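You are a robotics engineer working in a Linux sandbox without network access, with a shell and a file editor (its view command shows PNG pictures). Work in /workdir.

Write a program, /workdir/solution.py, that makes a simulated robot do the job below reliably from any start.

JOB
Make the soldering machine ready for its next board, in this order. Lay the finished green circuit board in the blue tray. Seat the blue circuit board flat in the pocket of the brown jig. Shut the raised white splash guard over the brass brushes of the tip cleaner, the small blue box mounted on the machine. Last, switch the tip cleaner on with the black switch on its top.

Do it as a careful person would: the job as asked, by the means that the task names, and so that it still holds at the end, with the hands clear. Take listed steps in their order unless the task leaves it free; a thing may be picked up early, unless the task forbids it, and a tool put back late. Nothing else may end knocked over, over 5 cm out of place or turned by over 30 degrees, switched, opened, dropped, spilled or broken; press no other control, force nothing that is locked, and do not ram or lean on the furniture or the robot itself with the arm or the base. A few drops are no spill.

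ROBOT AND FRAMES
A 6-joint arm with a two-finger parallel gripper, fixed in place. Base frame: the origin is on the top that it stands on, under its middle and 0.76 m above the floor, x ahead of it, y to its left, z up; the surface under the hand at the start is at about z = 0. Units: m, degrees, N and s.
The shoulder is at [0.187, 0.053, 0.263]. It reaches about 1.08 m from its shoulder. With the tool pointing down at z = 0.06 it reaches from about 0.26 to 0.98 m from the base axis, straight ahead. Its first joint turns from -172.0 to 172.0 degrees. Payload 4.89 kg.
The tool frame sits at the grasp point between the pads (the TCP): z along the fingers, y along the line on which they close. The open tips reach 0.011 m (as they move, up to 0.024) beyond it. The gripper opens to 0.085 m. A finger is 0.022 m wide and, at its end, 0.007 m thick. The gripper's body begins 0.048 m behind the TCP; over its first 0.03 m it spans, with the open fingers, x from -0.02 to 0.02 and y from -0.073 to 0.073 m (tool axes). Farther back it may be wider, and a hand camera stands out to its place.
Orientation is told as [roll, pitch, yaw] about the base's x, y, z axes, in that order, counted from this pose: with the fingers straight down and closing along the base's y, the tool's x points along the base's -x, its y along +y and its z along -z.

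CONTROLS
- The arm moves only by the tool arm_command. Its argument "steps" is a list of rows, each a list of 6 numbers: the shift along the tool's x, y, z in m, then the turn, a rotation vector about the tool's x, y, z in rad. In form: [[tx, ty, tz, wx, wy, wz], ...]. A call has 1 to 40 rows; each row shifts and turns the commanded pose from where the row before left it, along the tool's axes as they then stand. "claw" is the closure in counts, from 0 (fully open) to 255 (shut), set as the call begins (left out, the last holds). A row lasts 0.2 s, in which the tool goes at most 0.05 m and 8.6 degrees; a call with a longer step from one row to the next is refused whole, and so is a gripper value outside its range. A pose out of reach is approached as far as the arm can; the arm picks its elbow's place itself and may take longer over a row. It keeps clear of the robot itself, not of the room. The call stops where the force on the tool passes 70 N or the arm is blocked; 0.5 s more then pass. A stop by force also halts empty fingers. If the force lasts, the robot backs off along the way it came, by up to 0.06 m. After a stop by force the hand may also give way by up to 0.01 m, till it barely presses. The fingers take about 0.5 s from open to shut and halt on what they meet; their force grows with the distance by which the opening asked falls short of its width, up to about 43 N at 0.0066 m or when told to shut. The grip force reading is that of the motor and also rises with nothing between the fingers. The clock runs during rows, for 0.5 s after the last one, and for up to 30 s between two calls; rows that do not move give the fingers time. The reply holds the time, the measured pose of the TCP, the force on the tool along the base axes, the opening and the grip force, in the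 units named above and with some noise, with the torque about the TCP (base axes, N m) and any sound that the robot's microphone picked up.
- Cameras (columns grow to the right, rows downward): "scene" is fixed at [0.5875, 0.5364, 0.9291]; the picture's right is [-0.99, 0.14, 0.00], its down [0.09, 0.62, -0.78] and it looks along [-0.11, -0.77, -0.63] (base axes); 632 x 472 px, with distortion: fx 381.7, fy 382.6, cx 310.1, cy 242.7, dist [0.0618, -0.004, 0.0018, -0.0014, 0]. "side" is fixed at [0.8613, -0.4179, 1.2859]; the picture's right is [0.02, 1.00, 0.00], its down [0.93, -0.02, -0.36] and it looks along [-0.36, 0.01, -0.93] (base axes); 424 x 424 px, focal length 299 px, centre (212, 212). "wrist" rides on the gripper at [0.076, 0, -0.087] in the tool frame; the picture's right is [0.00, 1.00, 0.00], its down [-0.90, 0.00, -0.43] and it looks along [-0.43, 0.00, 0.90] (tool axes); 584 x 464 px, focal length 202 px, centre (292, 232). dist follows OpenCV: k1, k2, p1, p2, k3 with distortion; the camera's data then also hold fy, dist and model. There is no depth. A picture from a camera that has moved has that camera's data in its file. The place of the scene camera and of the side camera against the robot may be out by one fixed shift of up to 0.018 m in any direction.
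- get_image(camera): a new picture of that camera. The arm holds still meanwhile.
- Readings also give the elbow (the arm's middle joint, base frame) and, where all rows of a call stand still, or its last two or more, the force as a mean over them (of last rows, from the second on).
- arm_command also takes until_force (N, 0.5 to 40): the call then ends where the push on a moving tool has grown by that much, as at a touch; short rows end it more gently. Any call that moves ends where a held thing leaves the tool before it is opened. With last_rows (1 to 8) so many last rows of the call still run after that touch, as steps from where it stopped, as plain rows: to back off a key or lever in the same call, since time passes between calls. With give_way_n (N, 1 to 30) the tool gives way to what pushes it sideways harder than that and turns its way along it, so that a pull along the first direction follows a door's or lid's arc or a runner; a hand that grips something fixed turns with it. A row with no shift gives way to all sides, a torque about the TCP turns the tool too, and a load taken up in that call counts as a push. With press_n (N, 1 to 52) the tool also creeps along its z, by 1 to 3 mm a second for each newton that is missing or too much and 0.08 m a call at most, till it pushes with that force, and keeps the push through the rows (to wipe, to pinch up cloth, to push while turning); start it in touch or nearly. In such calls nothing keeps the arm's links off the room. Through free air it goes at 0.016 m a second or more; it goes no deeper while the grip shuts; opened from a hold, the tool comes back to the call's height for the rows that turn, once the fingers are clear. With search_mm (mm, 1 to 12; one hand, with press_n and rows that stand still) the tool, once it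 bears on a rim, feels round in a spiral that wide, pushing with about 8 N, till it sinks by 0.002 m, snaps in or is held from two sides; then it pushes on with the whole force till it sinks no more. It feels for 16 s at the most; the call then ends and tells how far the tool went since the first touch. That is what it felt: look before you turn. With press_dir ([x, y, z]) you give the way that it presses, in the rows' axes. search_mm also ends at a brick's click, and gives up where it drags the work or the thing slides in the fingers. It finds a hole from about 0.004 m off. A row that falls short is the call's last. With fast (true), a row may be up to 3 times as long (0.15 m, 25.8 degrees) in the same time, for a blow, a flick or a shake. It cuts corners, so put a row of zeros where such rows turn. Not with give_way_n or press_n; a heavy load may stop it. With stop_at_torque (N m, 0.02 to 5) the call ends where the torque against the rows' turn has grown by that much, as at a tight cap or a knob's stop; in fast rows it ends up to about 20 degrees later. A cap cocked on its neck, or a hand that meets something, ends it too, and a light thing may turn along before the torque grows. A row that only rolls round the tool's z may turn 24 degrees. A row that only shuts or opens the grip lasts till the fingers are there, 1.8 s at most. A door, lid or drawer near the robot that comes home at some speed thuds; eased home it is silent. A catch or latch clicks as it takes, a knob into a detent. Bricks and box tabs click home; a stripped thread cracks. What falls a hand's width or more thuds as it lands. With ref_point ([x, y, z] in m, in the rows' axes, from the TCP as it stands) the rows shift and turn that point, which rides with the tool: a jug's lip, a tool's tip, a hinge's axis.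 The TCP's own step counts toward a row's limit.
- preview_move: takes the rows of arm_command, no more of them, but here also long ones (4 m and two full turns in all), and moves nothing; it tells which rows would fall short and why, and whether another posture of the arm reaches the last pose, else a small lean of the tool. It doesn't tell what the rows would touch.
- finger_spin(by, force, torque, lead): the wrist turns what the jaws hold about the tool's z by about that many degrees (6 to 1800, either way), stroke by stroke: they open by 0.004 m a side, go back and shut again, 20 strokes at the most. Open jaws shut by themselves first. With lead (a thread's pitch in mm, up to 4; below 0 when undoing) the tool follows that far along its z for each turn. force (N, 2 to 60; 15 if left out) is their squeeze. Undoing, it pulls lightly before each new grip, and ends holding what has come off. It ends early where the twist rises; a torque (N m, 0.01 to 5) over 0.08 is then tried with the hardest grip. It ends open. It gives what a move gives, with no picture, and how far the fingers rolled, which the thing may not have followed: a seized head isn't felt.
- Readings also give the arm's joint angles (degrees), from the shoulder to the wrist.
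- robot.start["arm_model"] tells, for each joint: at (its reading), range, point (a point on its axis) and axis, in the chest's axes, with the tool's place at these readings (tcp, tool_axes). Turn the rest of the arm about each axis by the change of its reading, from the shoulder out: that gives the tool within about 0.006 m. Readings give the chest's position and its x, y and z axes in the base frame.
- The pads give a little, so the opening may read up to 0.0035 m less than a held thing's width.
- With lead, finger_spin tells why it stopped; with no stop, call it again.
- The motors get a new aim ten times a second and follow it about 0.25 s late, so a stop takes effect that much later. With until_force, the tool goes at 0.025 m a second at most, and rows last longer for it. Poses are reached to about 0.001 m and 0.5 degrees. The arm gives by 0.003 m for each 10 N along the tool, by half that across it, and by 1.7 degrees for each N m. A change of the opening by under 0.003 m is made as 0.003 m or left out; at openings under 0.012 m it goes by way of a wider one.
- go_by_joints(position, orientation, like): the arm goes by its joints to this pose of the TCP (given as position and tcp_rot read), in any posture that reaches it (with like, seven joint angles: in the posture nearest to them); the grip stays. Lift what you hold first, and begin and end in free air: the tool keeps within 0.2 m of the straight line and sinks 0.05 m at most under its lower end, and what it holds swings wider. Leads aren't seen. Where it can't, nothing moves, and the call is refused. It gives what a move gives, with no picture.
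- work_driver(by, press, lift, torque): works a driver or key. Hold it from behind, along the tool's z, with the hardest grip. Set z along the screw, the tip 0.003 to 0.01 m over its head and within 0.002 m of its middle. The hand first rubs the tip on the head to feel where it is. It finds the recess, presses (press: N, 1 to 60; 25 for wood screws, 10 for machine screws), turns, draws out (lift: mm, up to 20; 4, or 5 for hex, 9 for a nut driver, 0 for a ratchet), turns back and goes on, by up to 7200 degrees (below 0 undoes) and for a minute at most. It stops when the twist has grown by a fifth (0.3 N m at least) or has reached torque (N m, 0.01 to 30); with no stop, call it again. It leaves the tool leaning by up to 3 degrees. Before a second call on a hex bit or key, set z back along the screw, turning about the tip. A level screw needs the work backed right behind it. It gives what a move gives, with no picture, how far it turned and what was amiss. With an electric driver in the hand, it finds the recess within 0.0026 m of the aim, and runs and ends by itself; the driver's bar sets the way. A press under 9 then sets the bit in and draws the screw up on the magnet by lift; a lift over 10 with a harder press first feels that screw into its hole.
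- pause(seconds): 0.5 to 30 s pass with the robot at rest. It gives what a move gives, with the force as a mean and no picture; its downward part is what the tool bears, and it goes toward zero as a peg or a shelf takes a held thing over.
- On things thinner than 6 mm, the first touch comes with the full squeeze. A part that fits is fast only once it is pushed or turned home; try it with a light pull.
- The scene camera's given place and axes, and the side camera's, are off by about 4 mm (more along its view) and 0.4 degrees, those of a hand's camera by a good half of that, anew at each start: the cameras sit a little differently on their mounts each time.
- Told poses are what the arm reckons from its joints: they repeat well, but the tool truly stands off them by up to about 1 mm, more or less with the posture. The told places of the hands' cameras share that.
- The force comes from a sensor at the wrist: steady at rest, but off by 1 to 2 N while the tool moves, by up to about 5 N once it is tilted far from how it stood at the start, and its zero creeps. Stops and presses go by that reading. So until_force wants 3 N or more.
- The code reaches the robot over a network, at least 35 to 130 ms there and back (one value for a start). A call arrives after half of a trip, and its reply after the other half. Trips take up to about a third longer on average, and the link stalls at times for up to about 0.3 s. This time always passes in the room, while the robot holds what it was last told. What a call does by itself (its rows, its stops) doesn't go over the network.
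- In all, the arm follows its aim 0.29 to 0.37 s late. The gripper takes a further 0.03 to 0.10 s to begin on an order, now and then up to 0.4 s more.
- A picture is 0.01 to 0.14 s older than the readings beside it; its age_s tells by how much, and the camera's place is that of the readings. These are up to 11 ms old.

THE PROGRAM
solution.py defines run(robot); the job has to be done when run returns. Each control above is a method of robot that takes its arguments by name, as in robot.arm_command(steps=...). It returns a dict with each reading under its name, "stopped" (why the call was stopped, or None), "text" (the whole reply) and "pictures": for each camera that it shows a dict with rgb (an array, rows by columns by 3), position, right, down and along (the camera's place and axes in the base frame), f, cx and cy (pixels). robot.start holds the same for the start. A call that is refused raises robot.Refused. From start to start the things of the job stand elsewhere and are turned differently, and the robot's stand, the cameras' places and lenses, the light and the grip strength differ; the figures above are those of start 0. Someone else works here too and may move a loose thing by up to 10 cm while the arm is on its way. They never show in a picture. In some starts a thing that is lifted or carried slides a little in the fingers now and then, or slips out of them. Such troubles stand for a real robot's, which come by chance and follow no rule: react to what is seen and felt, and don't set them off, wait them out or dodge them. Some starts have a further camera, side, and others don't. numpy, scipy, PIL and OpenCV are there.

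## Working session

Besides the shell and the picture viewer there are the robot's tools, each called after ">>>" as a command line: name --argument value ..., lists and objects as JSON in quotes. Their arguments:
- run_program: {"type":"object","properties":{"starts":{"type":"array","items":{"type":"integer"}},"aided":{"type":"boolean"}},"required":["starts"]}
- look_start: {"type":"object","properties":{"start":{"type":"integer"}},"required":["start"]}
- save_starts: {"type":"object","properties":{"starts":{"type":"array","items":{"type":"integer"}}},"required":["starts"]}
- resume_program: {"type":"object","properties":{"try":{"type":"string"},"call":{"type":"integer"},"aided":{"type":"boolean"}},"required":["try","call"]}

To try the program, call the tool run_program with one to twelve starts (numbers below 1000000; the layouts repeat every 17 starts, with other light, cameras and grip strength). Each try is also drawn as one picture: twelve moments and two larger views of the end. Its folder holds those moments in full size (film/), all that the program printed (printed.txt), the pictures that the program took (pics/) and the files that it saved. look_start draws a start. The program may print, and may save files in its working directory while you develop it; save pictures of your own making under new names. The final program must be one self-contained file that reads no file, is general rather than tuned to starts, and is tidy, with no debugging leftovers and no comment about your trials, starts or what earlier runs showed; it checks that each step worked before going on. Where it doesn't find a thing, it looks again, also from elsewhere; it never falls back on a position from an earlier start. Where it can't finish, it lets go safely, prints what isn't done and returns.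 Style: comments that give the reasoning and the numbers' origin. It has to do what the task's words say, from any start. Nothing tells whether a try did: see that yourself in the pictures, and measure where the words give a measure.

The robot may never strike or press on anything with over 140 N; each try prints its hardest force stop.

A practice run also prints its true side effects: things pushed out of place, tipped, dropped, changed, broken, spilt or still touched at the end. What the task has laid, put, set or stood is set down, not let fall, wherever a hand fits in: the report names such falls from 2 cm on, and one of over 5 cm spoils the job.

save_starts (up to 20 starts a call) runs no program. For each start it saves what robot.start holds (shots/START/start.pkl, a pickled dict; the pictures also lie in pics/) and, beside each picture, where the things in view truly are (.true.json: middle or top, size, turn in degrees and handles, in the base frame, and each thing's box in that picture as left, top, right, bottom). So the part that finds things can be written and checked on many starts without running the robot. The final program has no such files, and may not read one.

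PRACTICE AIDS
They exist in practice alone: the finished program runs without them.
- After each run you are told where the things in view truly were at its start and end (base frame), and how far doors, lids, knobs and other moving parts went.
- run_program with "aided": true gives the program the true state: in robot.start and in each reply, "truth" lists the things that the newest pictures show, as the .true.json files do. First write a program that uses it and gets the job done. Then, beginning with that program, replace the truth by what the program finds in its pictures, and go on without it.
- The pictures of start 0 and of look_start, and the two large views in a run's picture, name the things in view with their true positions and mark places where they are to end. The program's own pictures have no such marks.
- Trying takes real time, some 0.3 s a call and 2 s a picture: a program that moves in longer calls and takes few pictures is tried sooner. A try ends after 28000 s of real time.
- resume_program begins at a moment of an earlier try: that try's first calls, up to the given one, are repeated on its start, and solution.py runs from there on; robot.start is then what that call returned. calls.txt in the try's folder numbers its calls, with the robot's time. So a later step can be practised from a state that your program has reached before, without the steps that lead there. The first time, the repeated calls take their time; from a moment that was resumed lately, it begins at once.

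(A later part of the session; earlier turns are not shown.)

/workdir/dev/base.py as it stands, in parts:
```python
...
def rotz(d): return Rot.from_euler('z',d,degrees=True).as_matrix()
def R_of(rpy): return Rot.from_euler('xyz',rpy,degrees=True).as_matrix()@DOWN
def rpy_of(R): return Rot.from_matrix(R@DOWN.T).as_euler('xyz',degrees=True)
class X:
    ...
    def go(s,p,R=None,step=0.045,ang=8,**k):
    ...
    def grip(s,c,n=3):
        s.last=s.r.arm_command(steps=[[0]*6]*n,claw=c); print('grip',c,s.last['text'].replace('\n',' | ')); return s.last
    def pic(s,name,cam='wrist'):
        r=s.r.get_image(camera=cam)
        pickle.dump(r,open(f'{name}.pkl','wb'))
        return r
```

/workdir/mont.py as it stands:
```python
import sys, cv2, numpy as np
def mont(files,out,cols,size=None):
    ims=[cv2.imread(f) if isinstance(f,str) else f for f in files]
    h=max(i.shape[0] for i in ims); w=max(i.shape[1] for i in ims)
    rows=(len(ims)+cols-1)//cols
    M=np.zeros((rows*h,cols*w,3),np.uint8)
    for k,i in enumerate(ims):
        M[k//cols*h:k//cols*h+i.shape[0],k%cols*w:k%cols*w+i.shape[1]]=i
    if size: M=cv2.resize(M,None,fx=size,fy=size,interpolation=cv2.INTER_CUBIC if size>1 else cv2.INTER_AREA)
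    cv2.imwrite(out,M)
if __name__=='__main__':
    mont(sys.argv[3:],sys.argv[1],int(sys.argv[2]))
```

View /workdir/runs/002_start0/film.png

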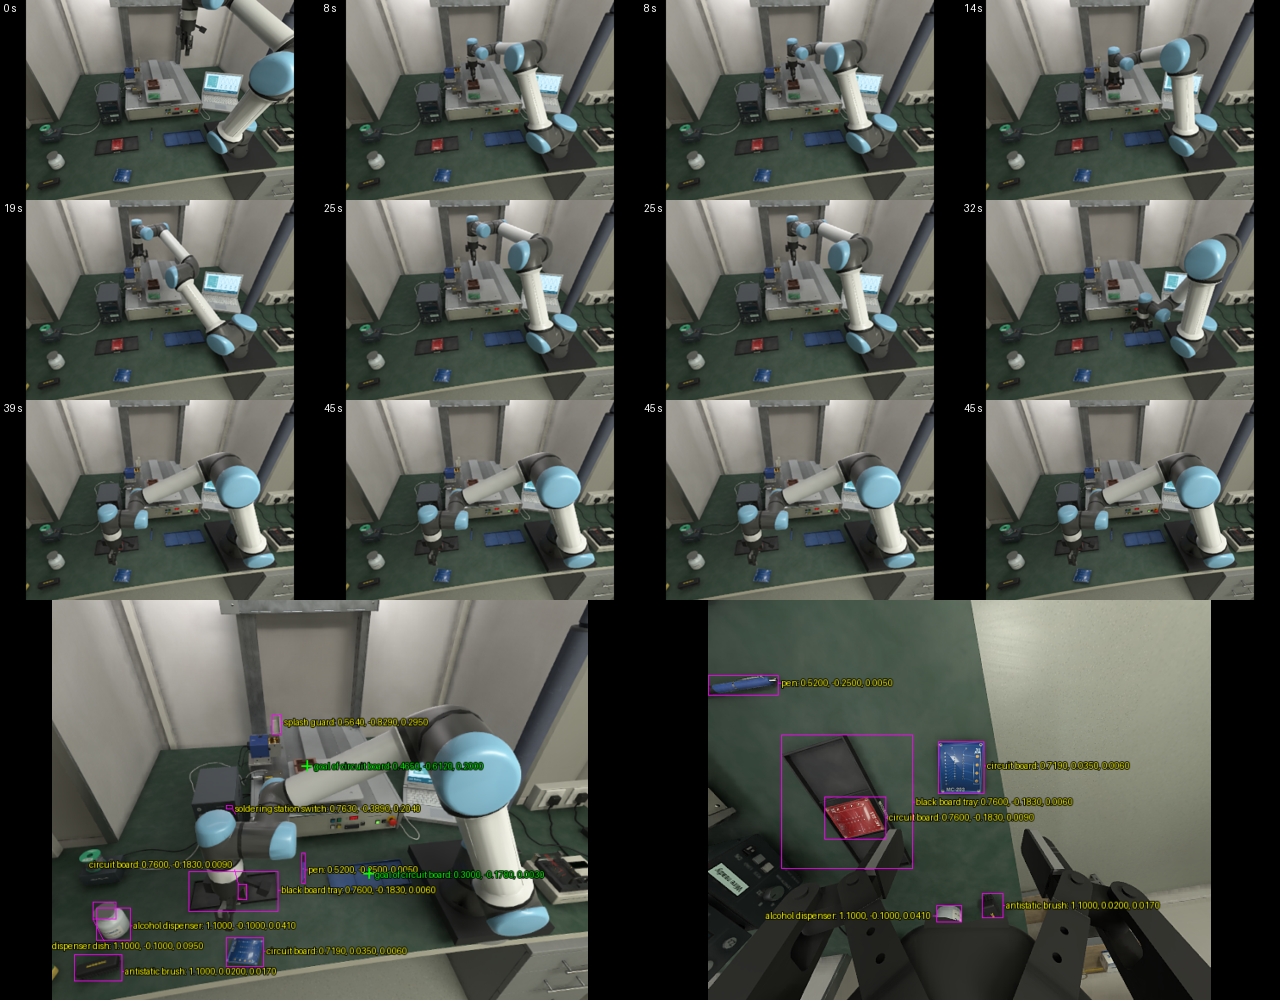

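```bash
cd /workdir; P=runs/002_start0/pics; python3 mont.py v/a.png 3 $P/0{02,04,07,09,11,14,16,24,28}_wrist.png; python3 mont.py v/b.png 3 $P/0{30,33,37,39,41}_wrist.png
```

```text
(no output)
```

View /workdir/v/a.png

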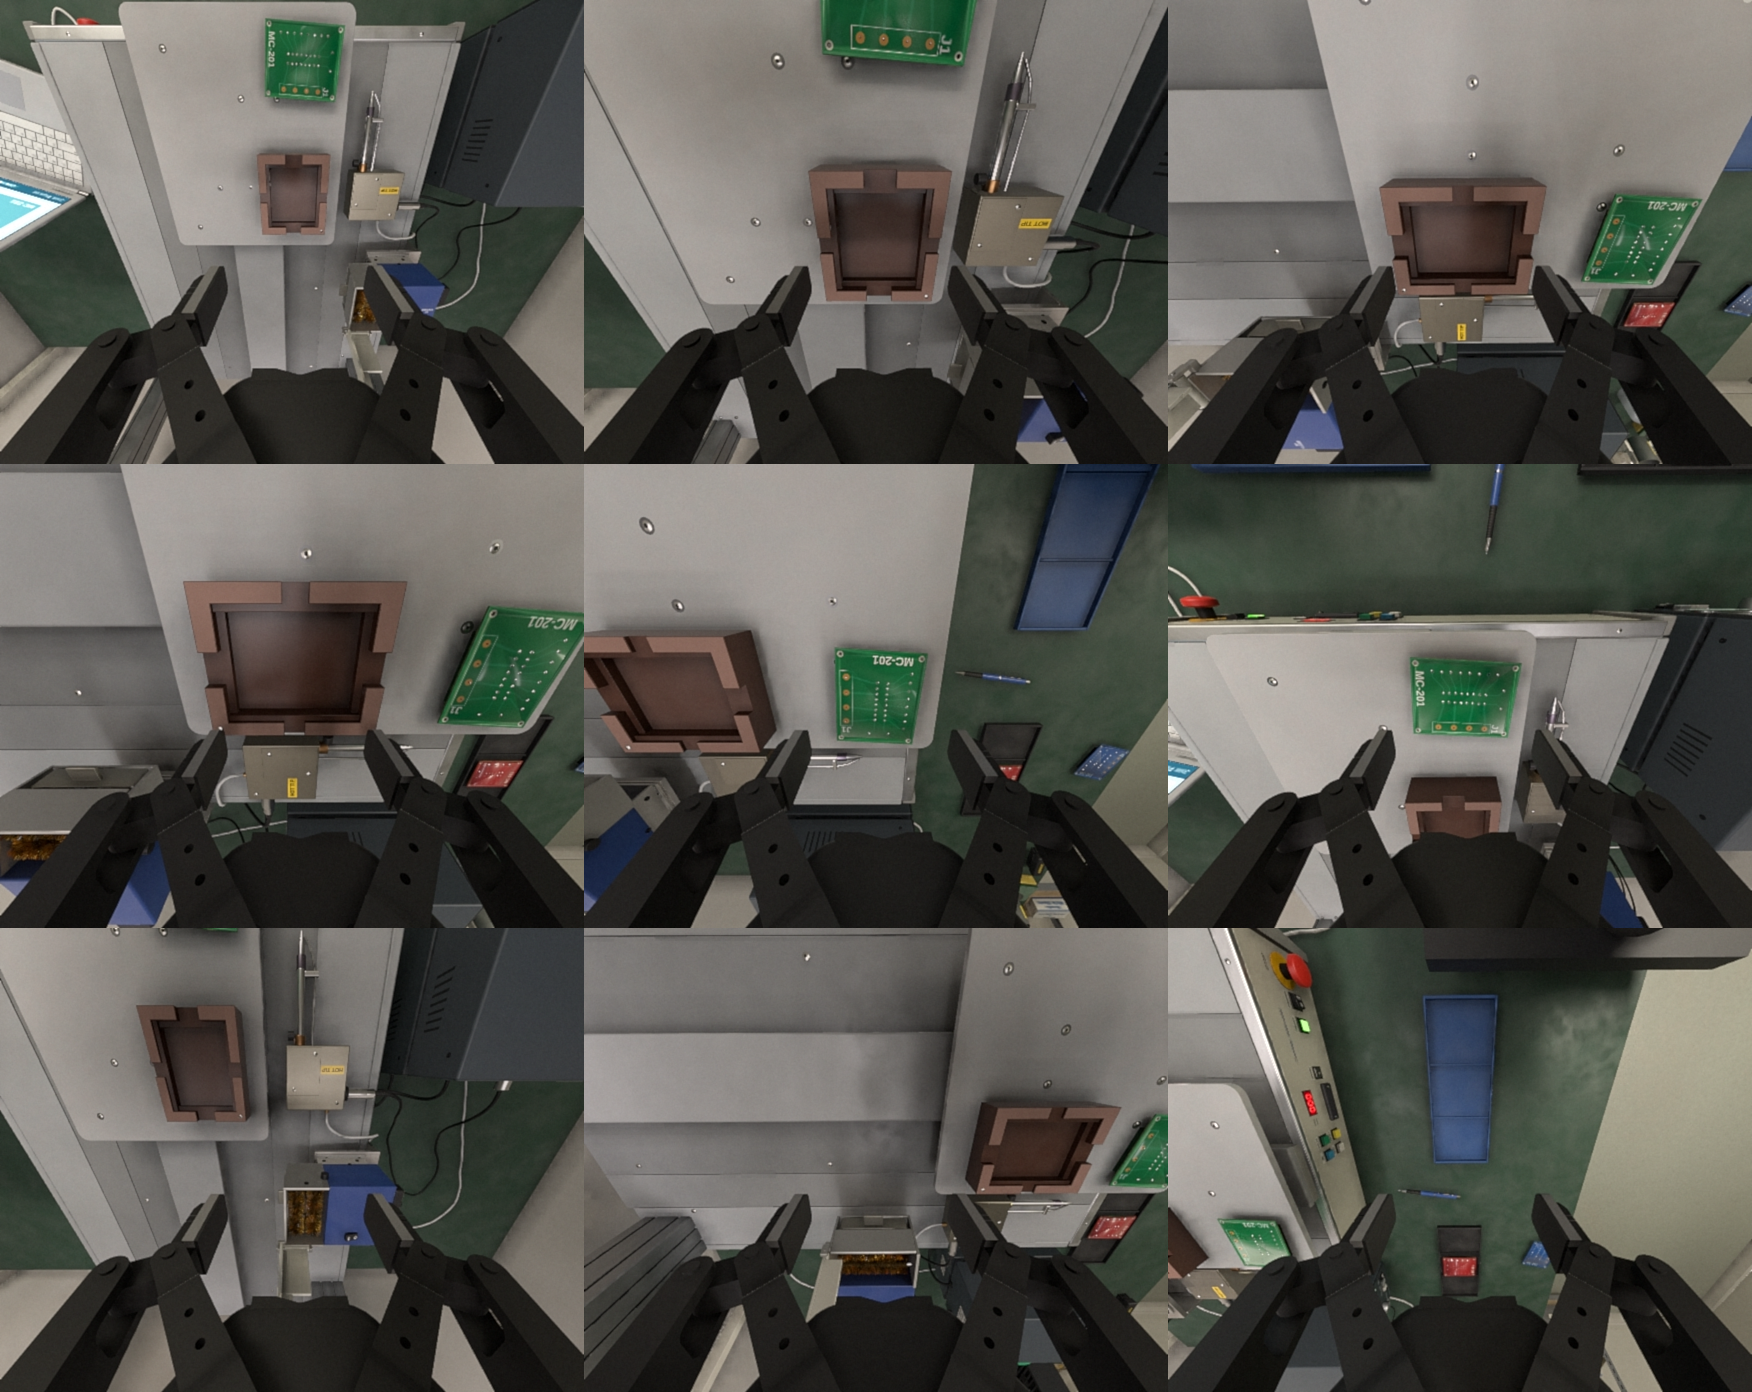

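View /workdir/v/b.png

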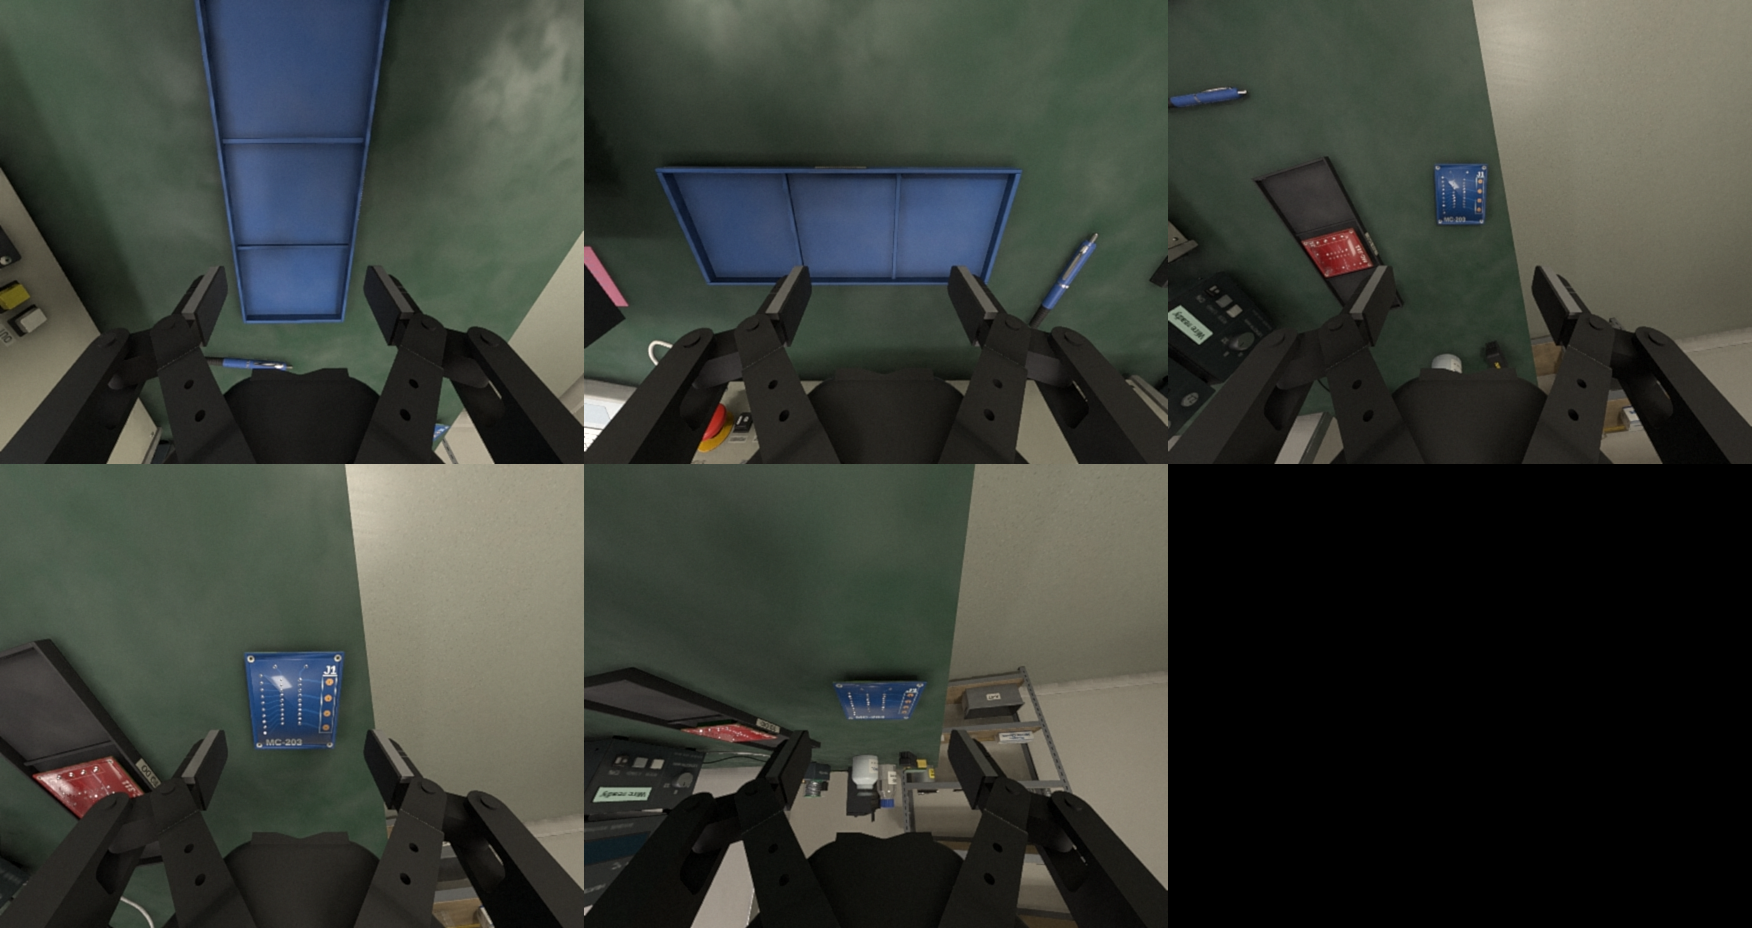

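```bash
cd /workdir; cat > tools.py <<'E'
import numpy as np, cv2, pickle, json
from mont import mont
def load(f):
    if f.endswith('.pkl'):
        r=pickle.load(open(f,'rb')); return list(r['pictures'].values())[0]
    d=json.load(open(f.replace('.png','.json'))); d={k:(np.array(v) if isinstance(v,list) else v) for k,v in d.items()}
    d['rgb']=cv2.imread(f)[...,::-1].copy(); return d
def proj(c,P):
    d=np.asarray(P,float)-c['position']; z=d@c['along']; x=d@c['right']/z; y=d@c['down']/z
    if 'dist' in c:
        k1,k2,p1,p2,k3=c['dist']; r=x*x+y*y; g=1+r*(k1+r*(k2+r*k3))
        x,y=x*g+2*p1*x*y+p2*(r+2*x*x), y*g+p1*(r+2*y*y)+2*p2*x*y
    return np.stack([c['cx']+c['f']*x, c['cy']+c.get('fy',c['f'])*y],-1)
def rect(c,o,yaw,half,res,ex=None,ey=None,grid=0.01,gain=1):
    n=int(2*half/res); a=(np.arange(n)+.5)*res-half
    if ex is None:
        ex=np.array([np.cos(np.radians(yaw)),np.sin(np.radians(yaw)),0]); ey=np.array([-ex[1],ex[0],0])
    P=np.array(o)+a[None,:,None]*ex-a[:,None,None]*ey
    uv=proj(c,P).astype(np.float32)-.5
    im=cv2.remap(c['rgb'][...,::-1],uv[...,0],uv[...,1],cv2.INTER_CUBIC)
    im=np.clip(im.astype(float)*gain,0,255).astype(np.uint8)
    if grid:
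        for g in np.arange(-np.floor(half/grid),np.floor(half/grid)+1)*grid:
            k=int(round((g+half)/res))
            for h in np.arange(-np.floor(half/grid),np.floor(half/grid)+1)*grid:
                m=int(round((h+half)/res)); cv2.circle(im,(k,m),1 if (g or h) else 3,(0,255,255),-1)
    return im
E
python3 - <<'E'
from tools import *
R='runs/002_start0/'
ims=[]
for z in (.212,.2):
  for f in ('a1','a3'):
    ims.append(rect(load(R+f+'.pkl'),[.465,-.612,z],0,.07,.0002,gain=1.6))
mont(ims,'v/a.png',2)
ims=[rect(load(R+'a4.pkl'),[.475,-.456,.192],-94,.07,.0002),rect(load(R+'a5.pkl'),[.475,-.456,.192],-94,.07,.0002),rect(load(R+'b4.pkl'),[.719,.035,.012],75,.07,.0002)]
ims.append(cv2.resize(load(R+'b5.pkl')['rgb'][190:290,240:360,::-1],None,fx=5.8,fy=7,interpolation=cv2.INTER_CUBIC))
mont(ims,'v/b.png',2)
E
```

```text
(no output)
```

View /workdir/v/a.png

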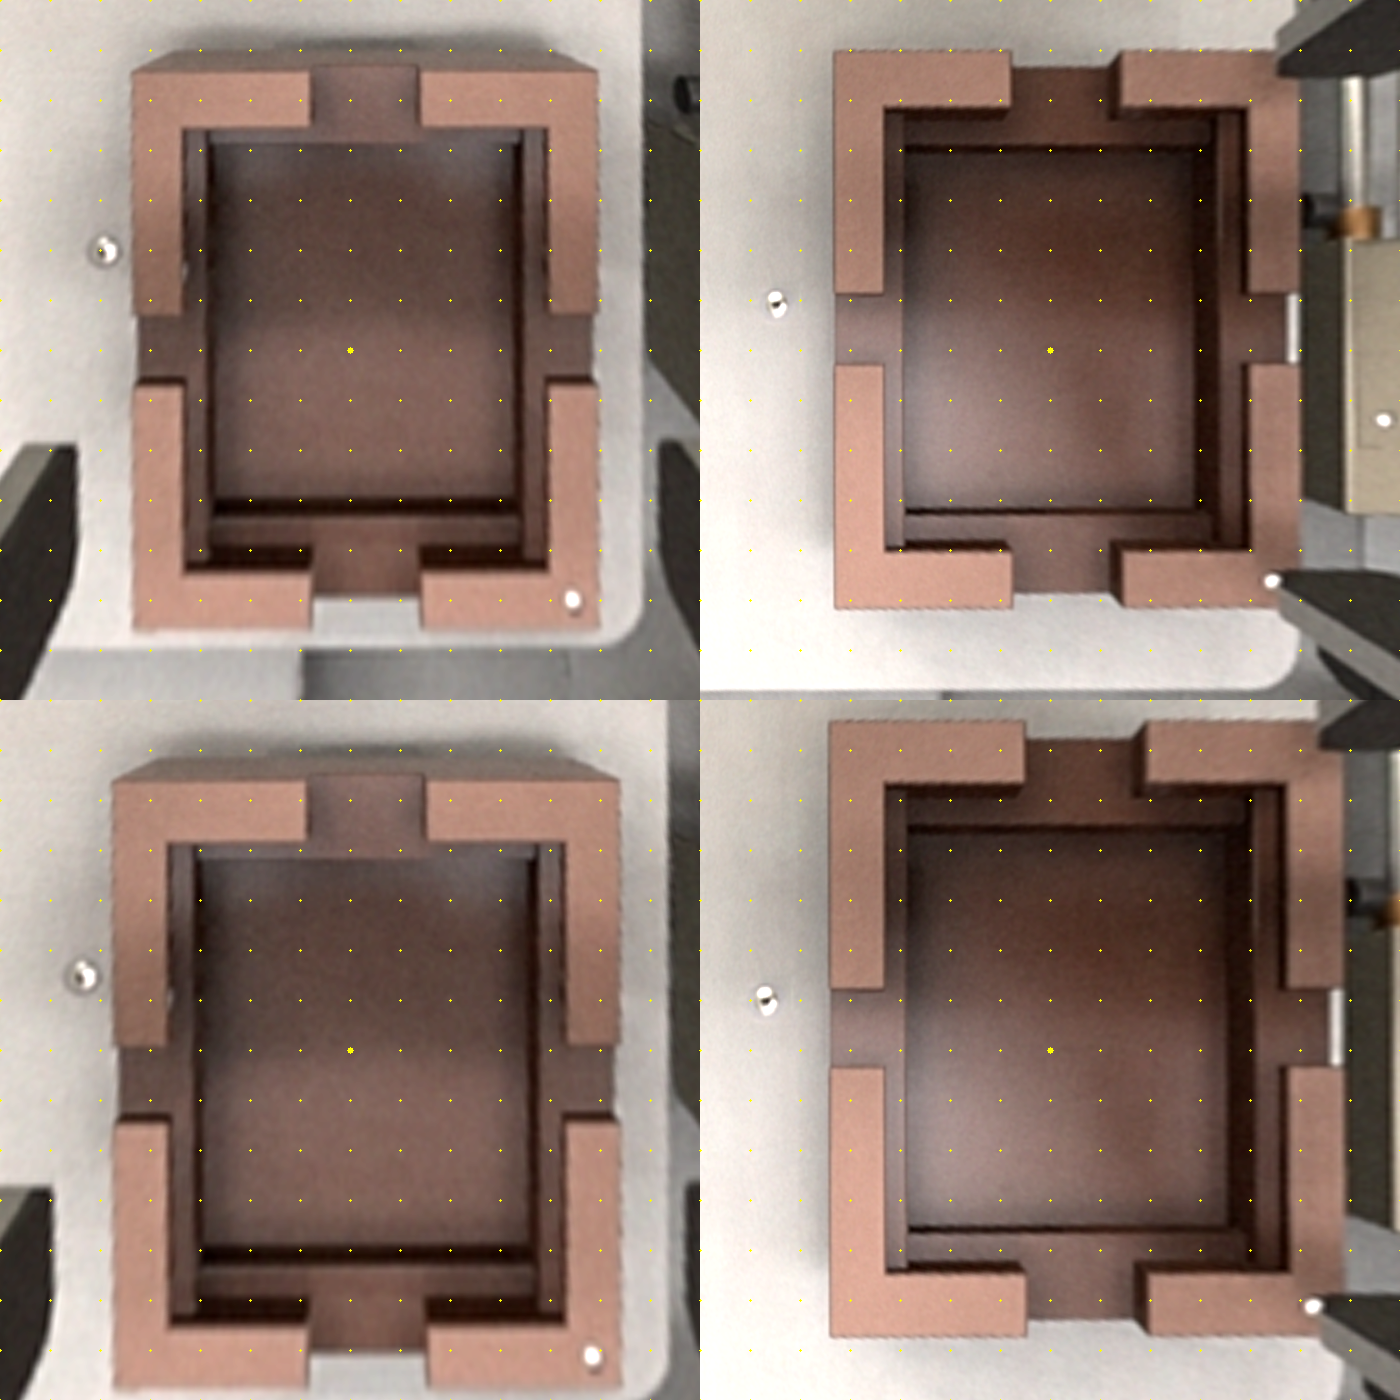

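View /workdir/v/b.png

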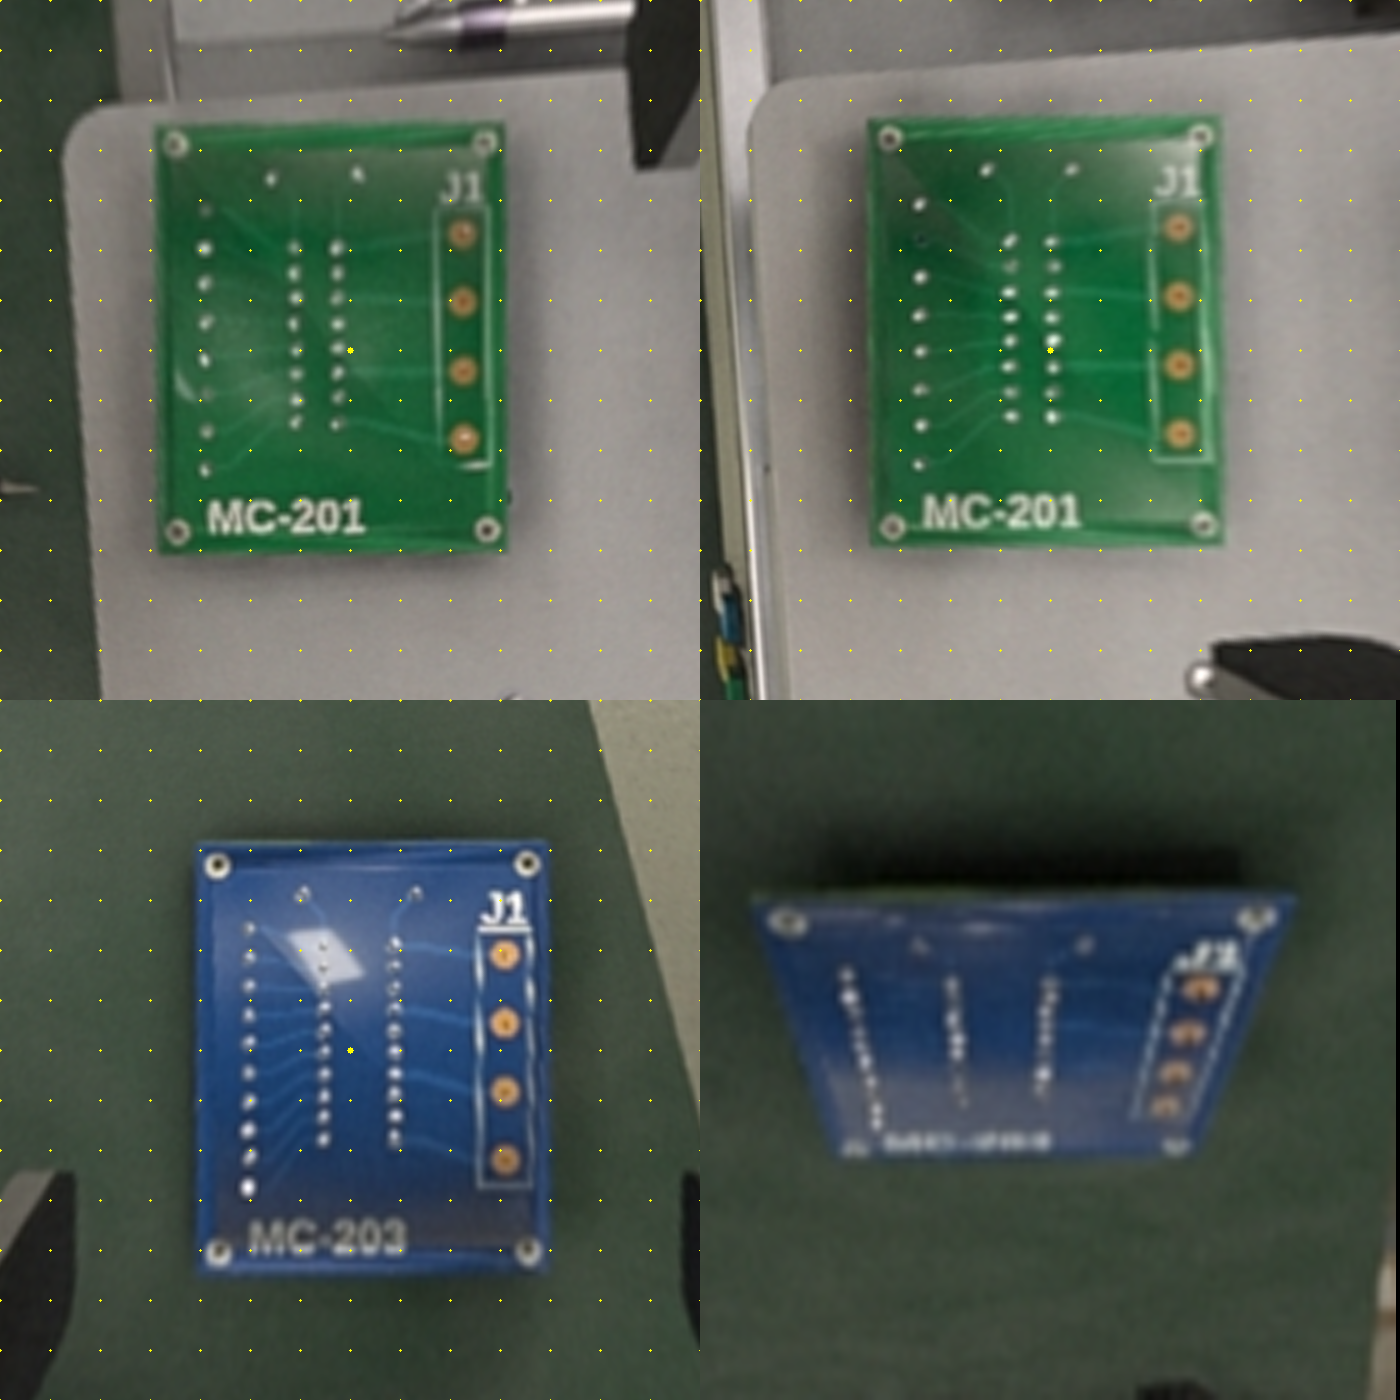

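```bash
cd /workdir; cat >> dev/base.py <<'E'
def things(T):
    tg={}
    for t in T:
        n=t['name']
        if n=='circuit board': n='green' if t['centre'][2]>.1 else ('blue' if 'blue' not in tg else 'other')
        tg.setdefault(n,t)
    return tg
def look(cam,target,yaw):
    """tool pose whose camera stands at cam and looks at target; yaw = tool yaw when looking down"""
    cam=np.array(cam,float); a=np.array(target,float)-cam; a/=np.linalg.norm(a)
    r=rotz(yaw)@[0,1,0]; r-=a*(r@a); r/=np.linalg.norm(r); d=np.cross(a,r)
    Ct=np.array([[0,1,0],[-.9032,0,-.4292],[-.4292,0,.9032]]).T
    R=np.array([r,d,a]).T@Ct.T
    R=Rot.from_matrix(R).as_matrix()
    return cam-R@[.076,0,-.087],R
E
cat > dev/e2.py <<'E'
def run(robot):
    x=X(robot)
    tg=things(robot.start['truth'])
    g=np.array(tg['green']['centre']); b=np.array(tg['blue']['centre']); j=np.array(tg['jig pocket']['top']); tr=np.array(tg['blue board tray']['top'])
    my=135; M=rotz(my)
    W=lambda v: j+M@(np.array(v)-[.465,-.612,.2])   # start-0 coordinates -> this start
    x.go(j+[0,0,.2],R_of([0,0,45]))
    k=0
    for yaw in (135,90,45,0,-45,-90,-135):
        R=R_of([0,0,yaw]); x.go(j+[0,0,.05]-R@[.03,0,0],R); x.pic(f'j{k}'); k+=1
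    for yaw,rp in ((-45,[0,-25]),(-45,[25,0]),(45,[0,25]),(45,[-25,0])):
        R=rotz(yaw)@R_of([*rp,0]); x.go(j+[0,0,.06]-R@[.02,0,0],R); x.pic(f'j{k}'); k+=1
    # small moves
    R=R_of([0,0,45]); p=j+[0,0,.05]
    for i in range(6): x.go(p,R)
    for i in range(3): x.last=robot.arm_command(steps=[[0]*6]); print('zero',x.last['position'],x.last['tcp_rot'])
    for i in range(5): x.last=robot.arm_command(steps=[[.0003,0,0,0,0,0]]); print('x.3',x.last['position'],x.last['tcp_rot'])
    for i in range(3): x.last=robot.pause(seconds=.5); print('pause',x.last['position'],x.last['tcp_rot'])
    for i in range(4): x.last=robot.arm_command(steps=[[0,0,.002,0,0,0]]); print('z2',x.last['position'],x.last['tcp_rot'])
    x.go(j+[0,0,.2],R)
    k=0
    c=W([.61,-.79,.25])
    for cam,yaw in (([.61,-.72,.45],45),([.63,-.74,.40],45),([.65,-.77,.38],45),([.70,-.79,.42],-45),([.72,-.79,.40],-45),([.66,-.74,.5],0),([.55,-.68,.45],70),([.48,-.79,.45],135),([.58,-.66,.40],45)):
        p,R=look(W(cam),c if k!=2 else W([.645,-.812,.25]),yaw)
        print(k,p,rpy_of(R))
        x.go([*x.p[:2],.42]); x.go([*p[:2],.42],R); x.go(p,R); x.pic(f'c{k}'); k+=1
    x.go([*x.p[:2],.42])
    # board from the side
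    x.go(g+[0,0,.2],R_of([0,0,-14]))
    x.go(b+[0,0,.35],R_of([0,0,-58]))
    R=R_of([0,0,-58])
    x.go(b+[0,0,.06],R); x.pic('b0')
    x.go(b+[0,0,.03]+R@[.07,0,0],R); x.pic('b1')
    x.go(b+[0,0,.2],R)
    for cl in (0,20,30,40,60,128,200,255,0): x.grip(cl); x.pic(f'g{cl}')
E
cat dev/base.py dev/e2.py > solution.py
```

```text
(no output)
```

>>> run_program --starts '[12]' --aided true

```text
start 12: the program ran to its end; ended at 114 s after 107 calls; force stops 0; side effects: none; picture: runs/003_start12/film.png
truly, at the start (base frame, m): circuit board middle [0.662, -0.1, 0.186], turned 166.0 degrees; blue board tray top [0.567, -0.305, 0.003], turned -45.0 degrees; circuit board middle [0.226, -0.358, 0.006], turned -148.0 degrees; jig pocket top [0.67, 0.125, 0.2], turned -45.0 degrees; splash guard middle [0.753, 0.349, 0.295], turned to 90.0 degrees (shut 0.0, open 105.0); tip cleaner switch middle [0.683, 0.394, 0.254], turned to -12.0 degrees (shut -12.0, open 12.0); soldering station switch middle [0.301, 0.178, 0.204], turned to -12.0 degrees (shut -12.0, open 12.0); board jig middle [0.67, 0.125, 0.196], turned -45.0 degrees; soldering station middle [0.356, 0.303, 0.169], turned -45.0 degrees; soldering iron middle [0.527, 0.214, 0.145], turned -45.0 degrees; sliding table middle [0.674, 0.038, 0.169], slid to 0.0 (shut 0.0, open 0.38)
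truly, at the end (base frame, m): circuit board middle [0.662, -0.1, 0.186], turned 166.0 degrees; blue board tray top [0.567, -0.305, 0.003], turned -45.0 degrees; circuit board middle [0.226, -0.358, 0.006], turned -148.0 degrees; jig pocket top [0.67, 0.125, 0.2], turned -45.0 degrees; splash guard middle [0.753, 0.349, 0.295], turned to 90.0 degrees (shut 0.0, open 105.0); tip cleaner switch middle [0.683, 0.394, 0.254], turned to -12.0 degrees (shut -12.0, open 12.0); pen middle [0.375, -0.092, 0.005], turned 37.0 degrees; blue board tray middle [0.567, -0.305, 0.006], turned -45.0 degrees; circuit board middle [0.245, 0.023, 0.009], turned -45.0 degrees; black board tray middle [0.245, 0.023, 0.006], turned -45.0 degrees
truly, parts that move: splash guard turns from 0 (shut) to 105 (open) degrees: 90 at the start, 90 to 90.4 on the way, 90 at the end; tip cleaner switch turns from -12 (shut) to 12 (open) degrees: -12 at the start, -12 to -12 on the way, -12 at the end; soldering station switch turns from -12 (shut) to 12 (open) degrees: -12 at the start, -12 to -12 on the way, -12 at the end; sliding table slides from 0 (shut) to 380 (open) mm: 0 at the start, 0 to 0 on the way, 0 at the end; right brass roller brush turns from 0 (shut) to 360 (open) degrees: 0 at the start, 0 to 0 on the way, 0 at the end; left brass roller brush turns from 0 (shut) to 360 (open) degrees: 0 at the start, 0 to 0 on the way, 0 at the end; red emergency stop slides from 0 (shut) to 6 (open) mm: 0 at the start, 0 to 0 on the way, 0 at the end
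140.0] | chest position: [0.0, 0.0, 0.263] | chest axes: [[1.0, 0.0, 0.0], [0.0, 1.0, 0.0], [0.0, 0.0, 1.0]]
grip 60 t: 107.5 | position: [0.2252, -0.359, 0.2058] | tcp_rot: [0.0, 0.2, -58.0] | ft_force: [0.4, 0.2, -0.2] | mean force: [0.51, 0.1, 0.04] | wrist_torque: [-0.04, 0.05, -0.02] | grip_width: 0.0652 | grasp_force: 0.2 | joint angles: [-85.0, -5.2, 0.0, 132.6, 127.2, 90.1, -27.0] | elbow: [0.0639, 0.039, 0.6858] | joints allow a turn about the tool's z of: [200.0, -140.0] | chest position: [0.0, 0.0, 0.263] | chest axes: [[1.0, 0.0, 0.0], [0.0, 1.0, 0.0], [0.0, 0.0, 1.0]]
grip 128 t: 109.0 | position: [0.2253, -0.3591, 0.2058] | tcp_rot: [0.0, 0.2, -58.0] | ft_force: [0.5, 0.1, -0.1] | mean force: [0.48, 0.09, 0.06] | wrist_torque: [-0.02, 0.06, -0.02] | grip_width: 0.042 | grasp_force: 0.1 | joint angles: [-85.0, -5.2, 0.0, 132.6, 127.2, 90.1, -27.0] | elbow: [0.0639, 0.039, 0.6858] | joints allow a turn about the tool's z of: [200.0, -140.0] | chest position: [0.0, 0.0, 0.263] | chest axes: [[1.0, 0.0, 0.0], [0.0, 1.0, 0.0], [0.0, 0.0, 1.0]]
grip 200 t: 110.6 | position: [0.2252, -0.359, 0.2058] | tcp_rot: [0.0, 0.2, -58.0] | ft_force: [0.5, 0.3, 0.0] | mean force: [0.47, 0.1, 0.08] | wrist_torque: [-0.04, 0.06, -0.02] | grip_width: 0.018 | grasp_force: 0.1 | joint angles: [-85.0, -5.2, 0.0, 132.6, 127.3, 90.1, -27.0] | elbow: [0.0639, 0.039, 0.6858] | joints allow a turn about the tool's z of: [200.0, -140.0] | chest position: [0.0, 0.0, 0.263] | chest axes: [[1.0, 0.0, 0.0], [0.0, 1.0, 0.0], [0.0, 0.0, 1.0]]
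grip 255 t: 112.2 | position: [0.2252, -0.359, 0.2057] | tcp_rot: [0.0, 0.2, -58.0] | ft_force: [0.1, 0.0, 0.2] | mean force: [0.44, 0.11, 0.09] | wrist_torque: [0.0, 0.0, -0.02] | grip_width: 0.0 | grasp_force: 28.1 | joint angles: [-85.0, -5.2, 0.0, 132.7, 127.3, 90.1, -27.0] | elbow: [0.0639, 0.039, 0.6858] | joints allow a turn about the tool's z of: [200.0, -140.0] | chest position: [0.0, 0.0, 0.263] | chest axes: [[1.0, 0.0, 0.0], [0.0, 1.0, 0.0], [0.0, 0.0, 1.0]]
grip 0 t: 114.0 | position: [0.2263, -0.3592, 0.2053] | tcp_rot: [0.0, 0.2, -58.0] | ft_force: [0.2, -0.1, 0.7] | mean force: [0.18, 0.03, 0.37] | wrist_torque: [0.02, 0.02, -0.01] | grip_width: 0.0853 | grasp_force: 0.1 | joint angles: [-84.9, -5.1, 0.0, 132.6, 127.3, 90.1, -26.9] | elbow: [0.0641, 0.038, 0.686] | joints allow a turn about the tool's z of: [200.0, -140.0] | chest position: [0.0, 0.0, 0.263] | chest axes: [[1.0, 0.0, 0.0], [0.0, 1.0, 0.0], [0.0, 0.0, 1.0]]
```

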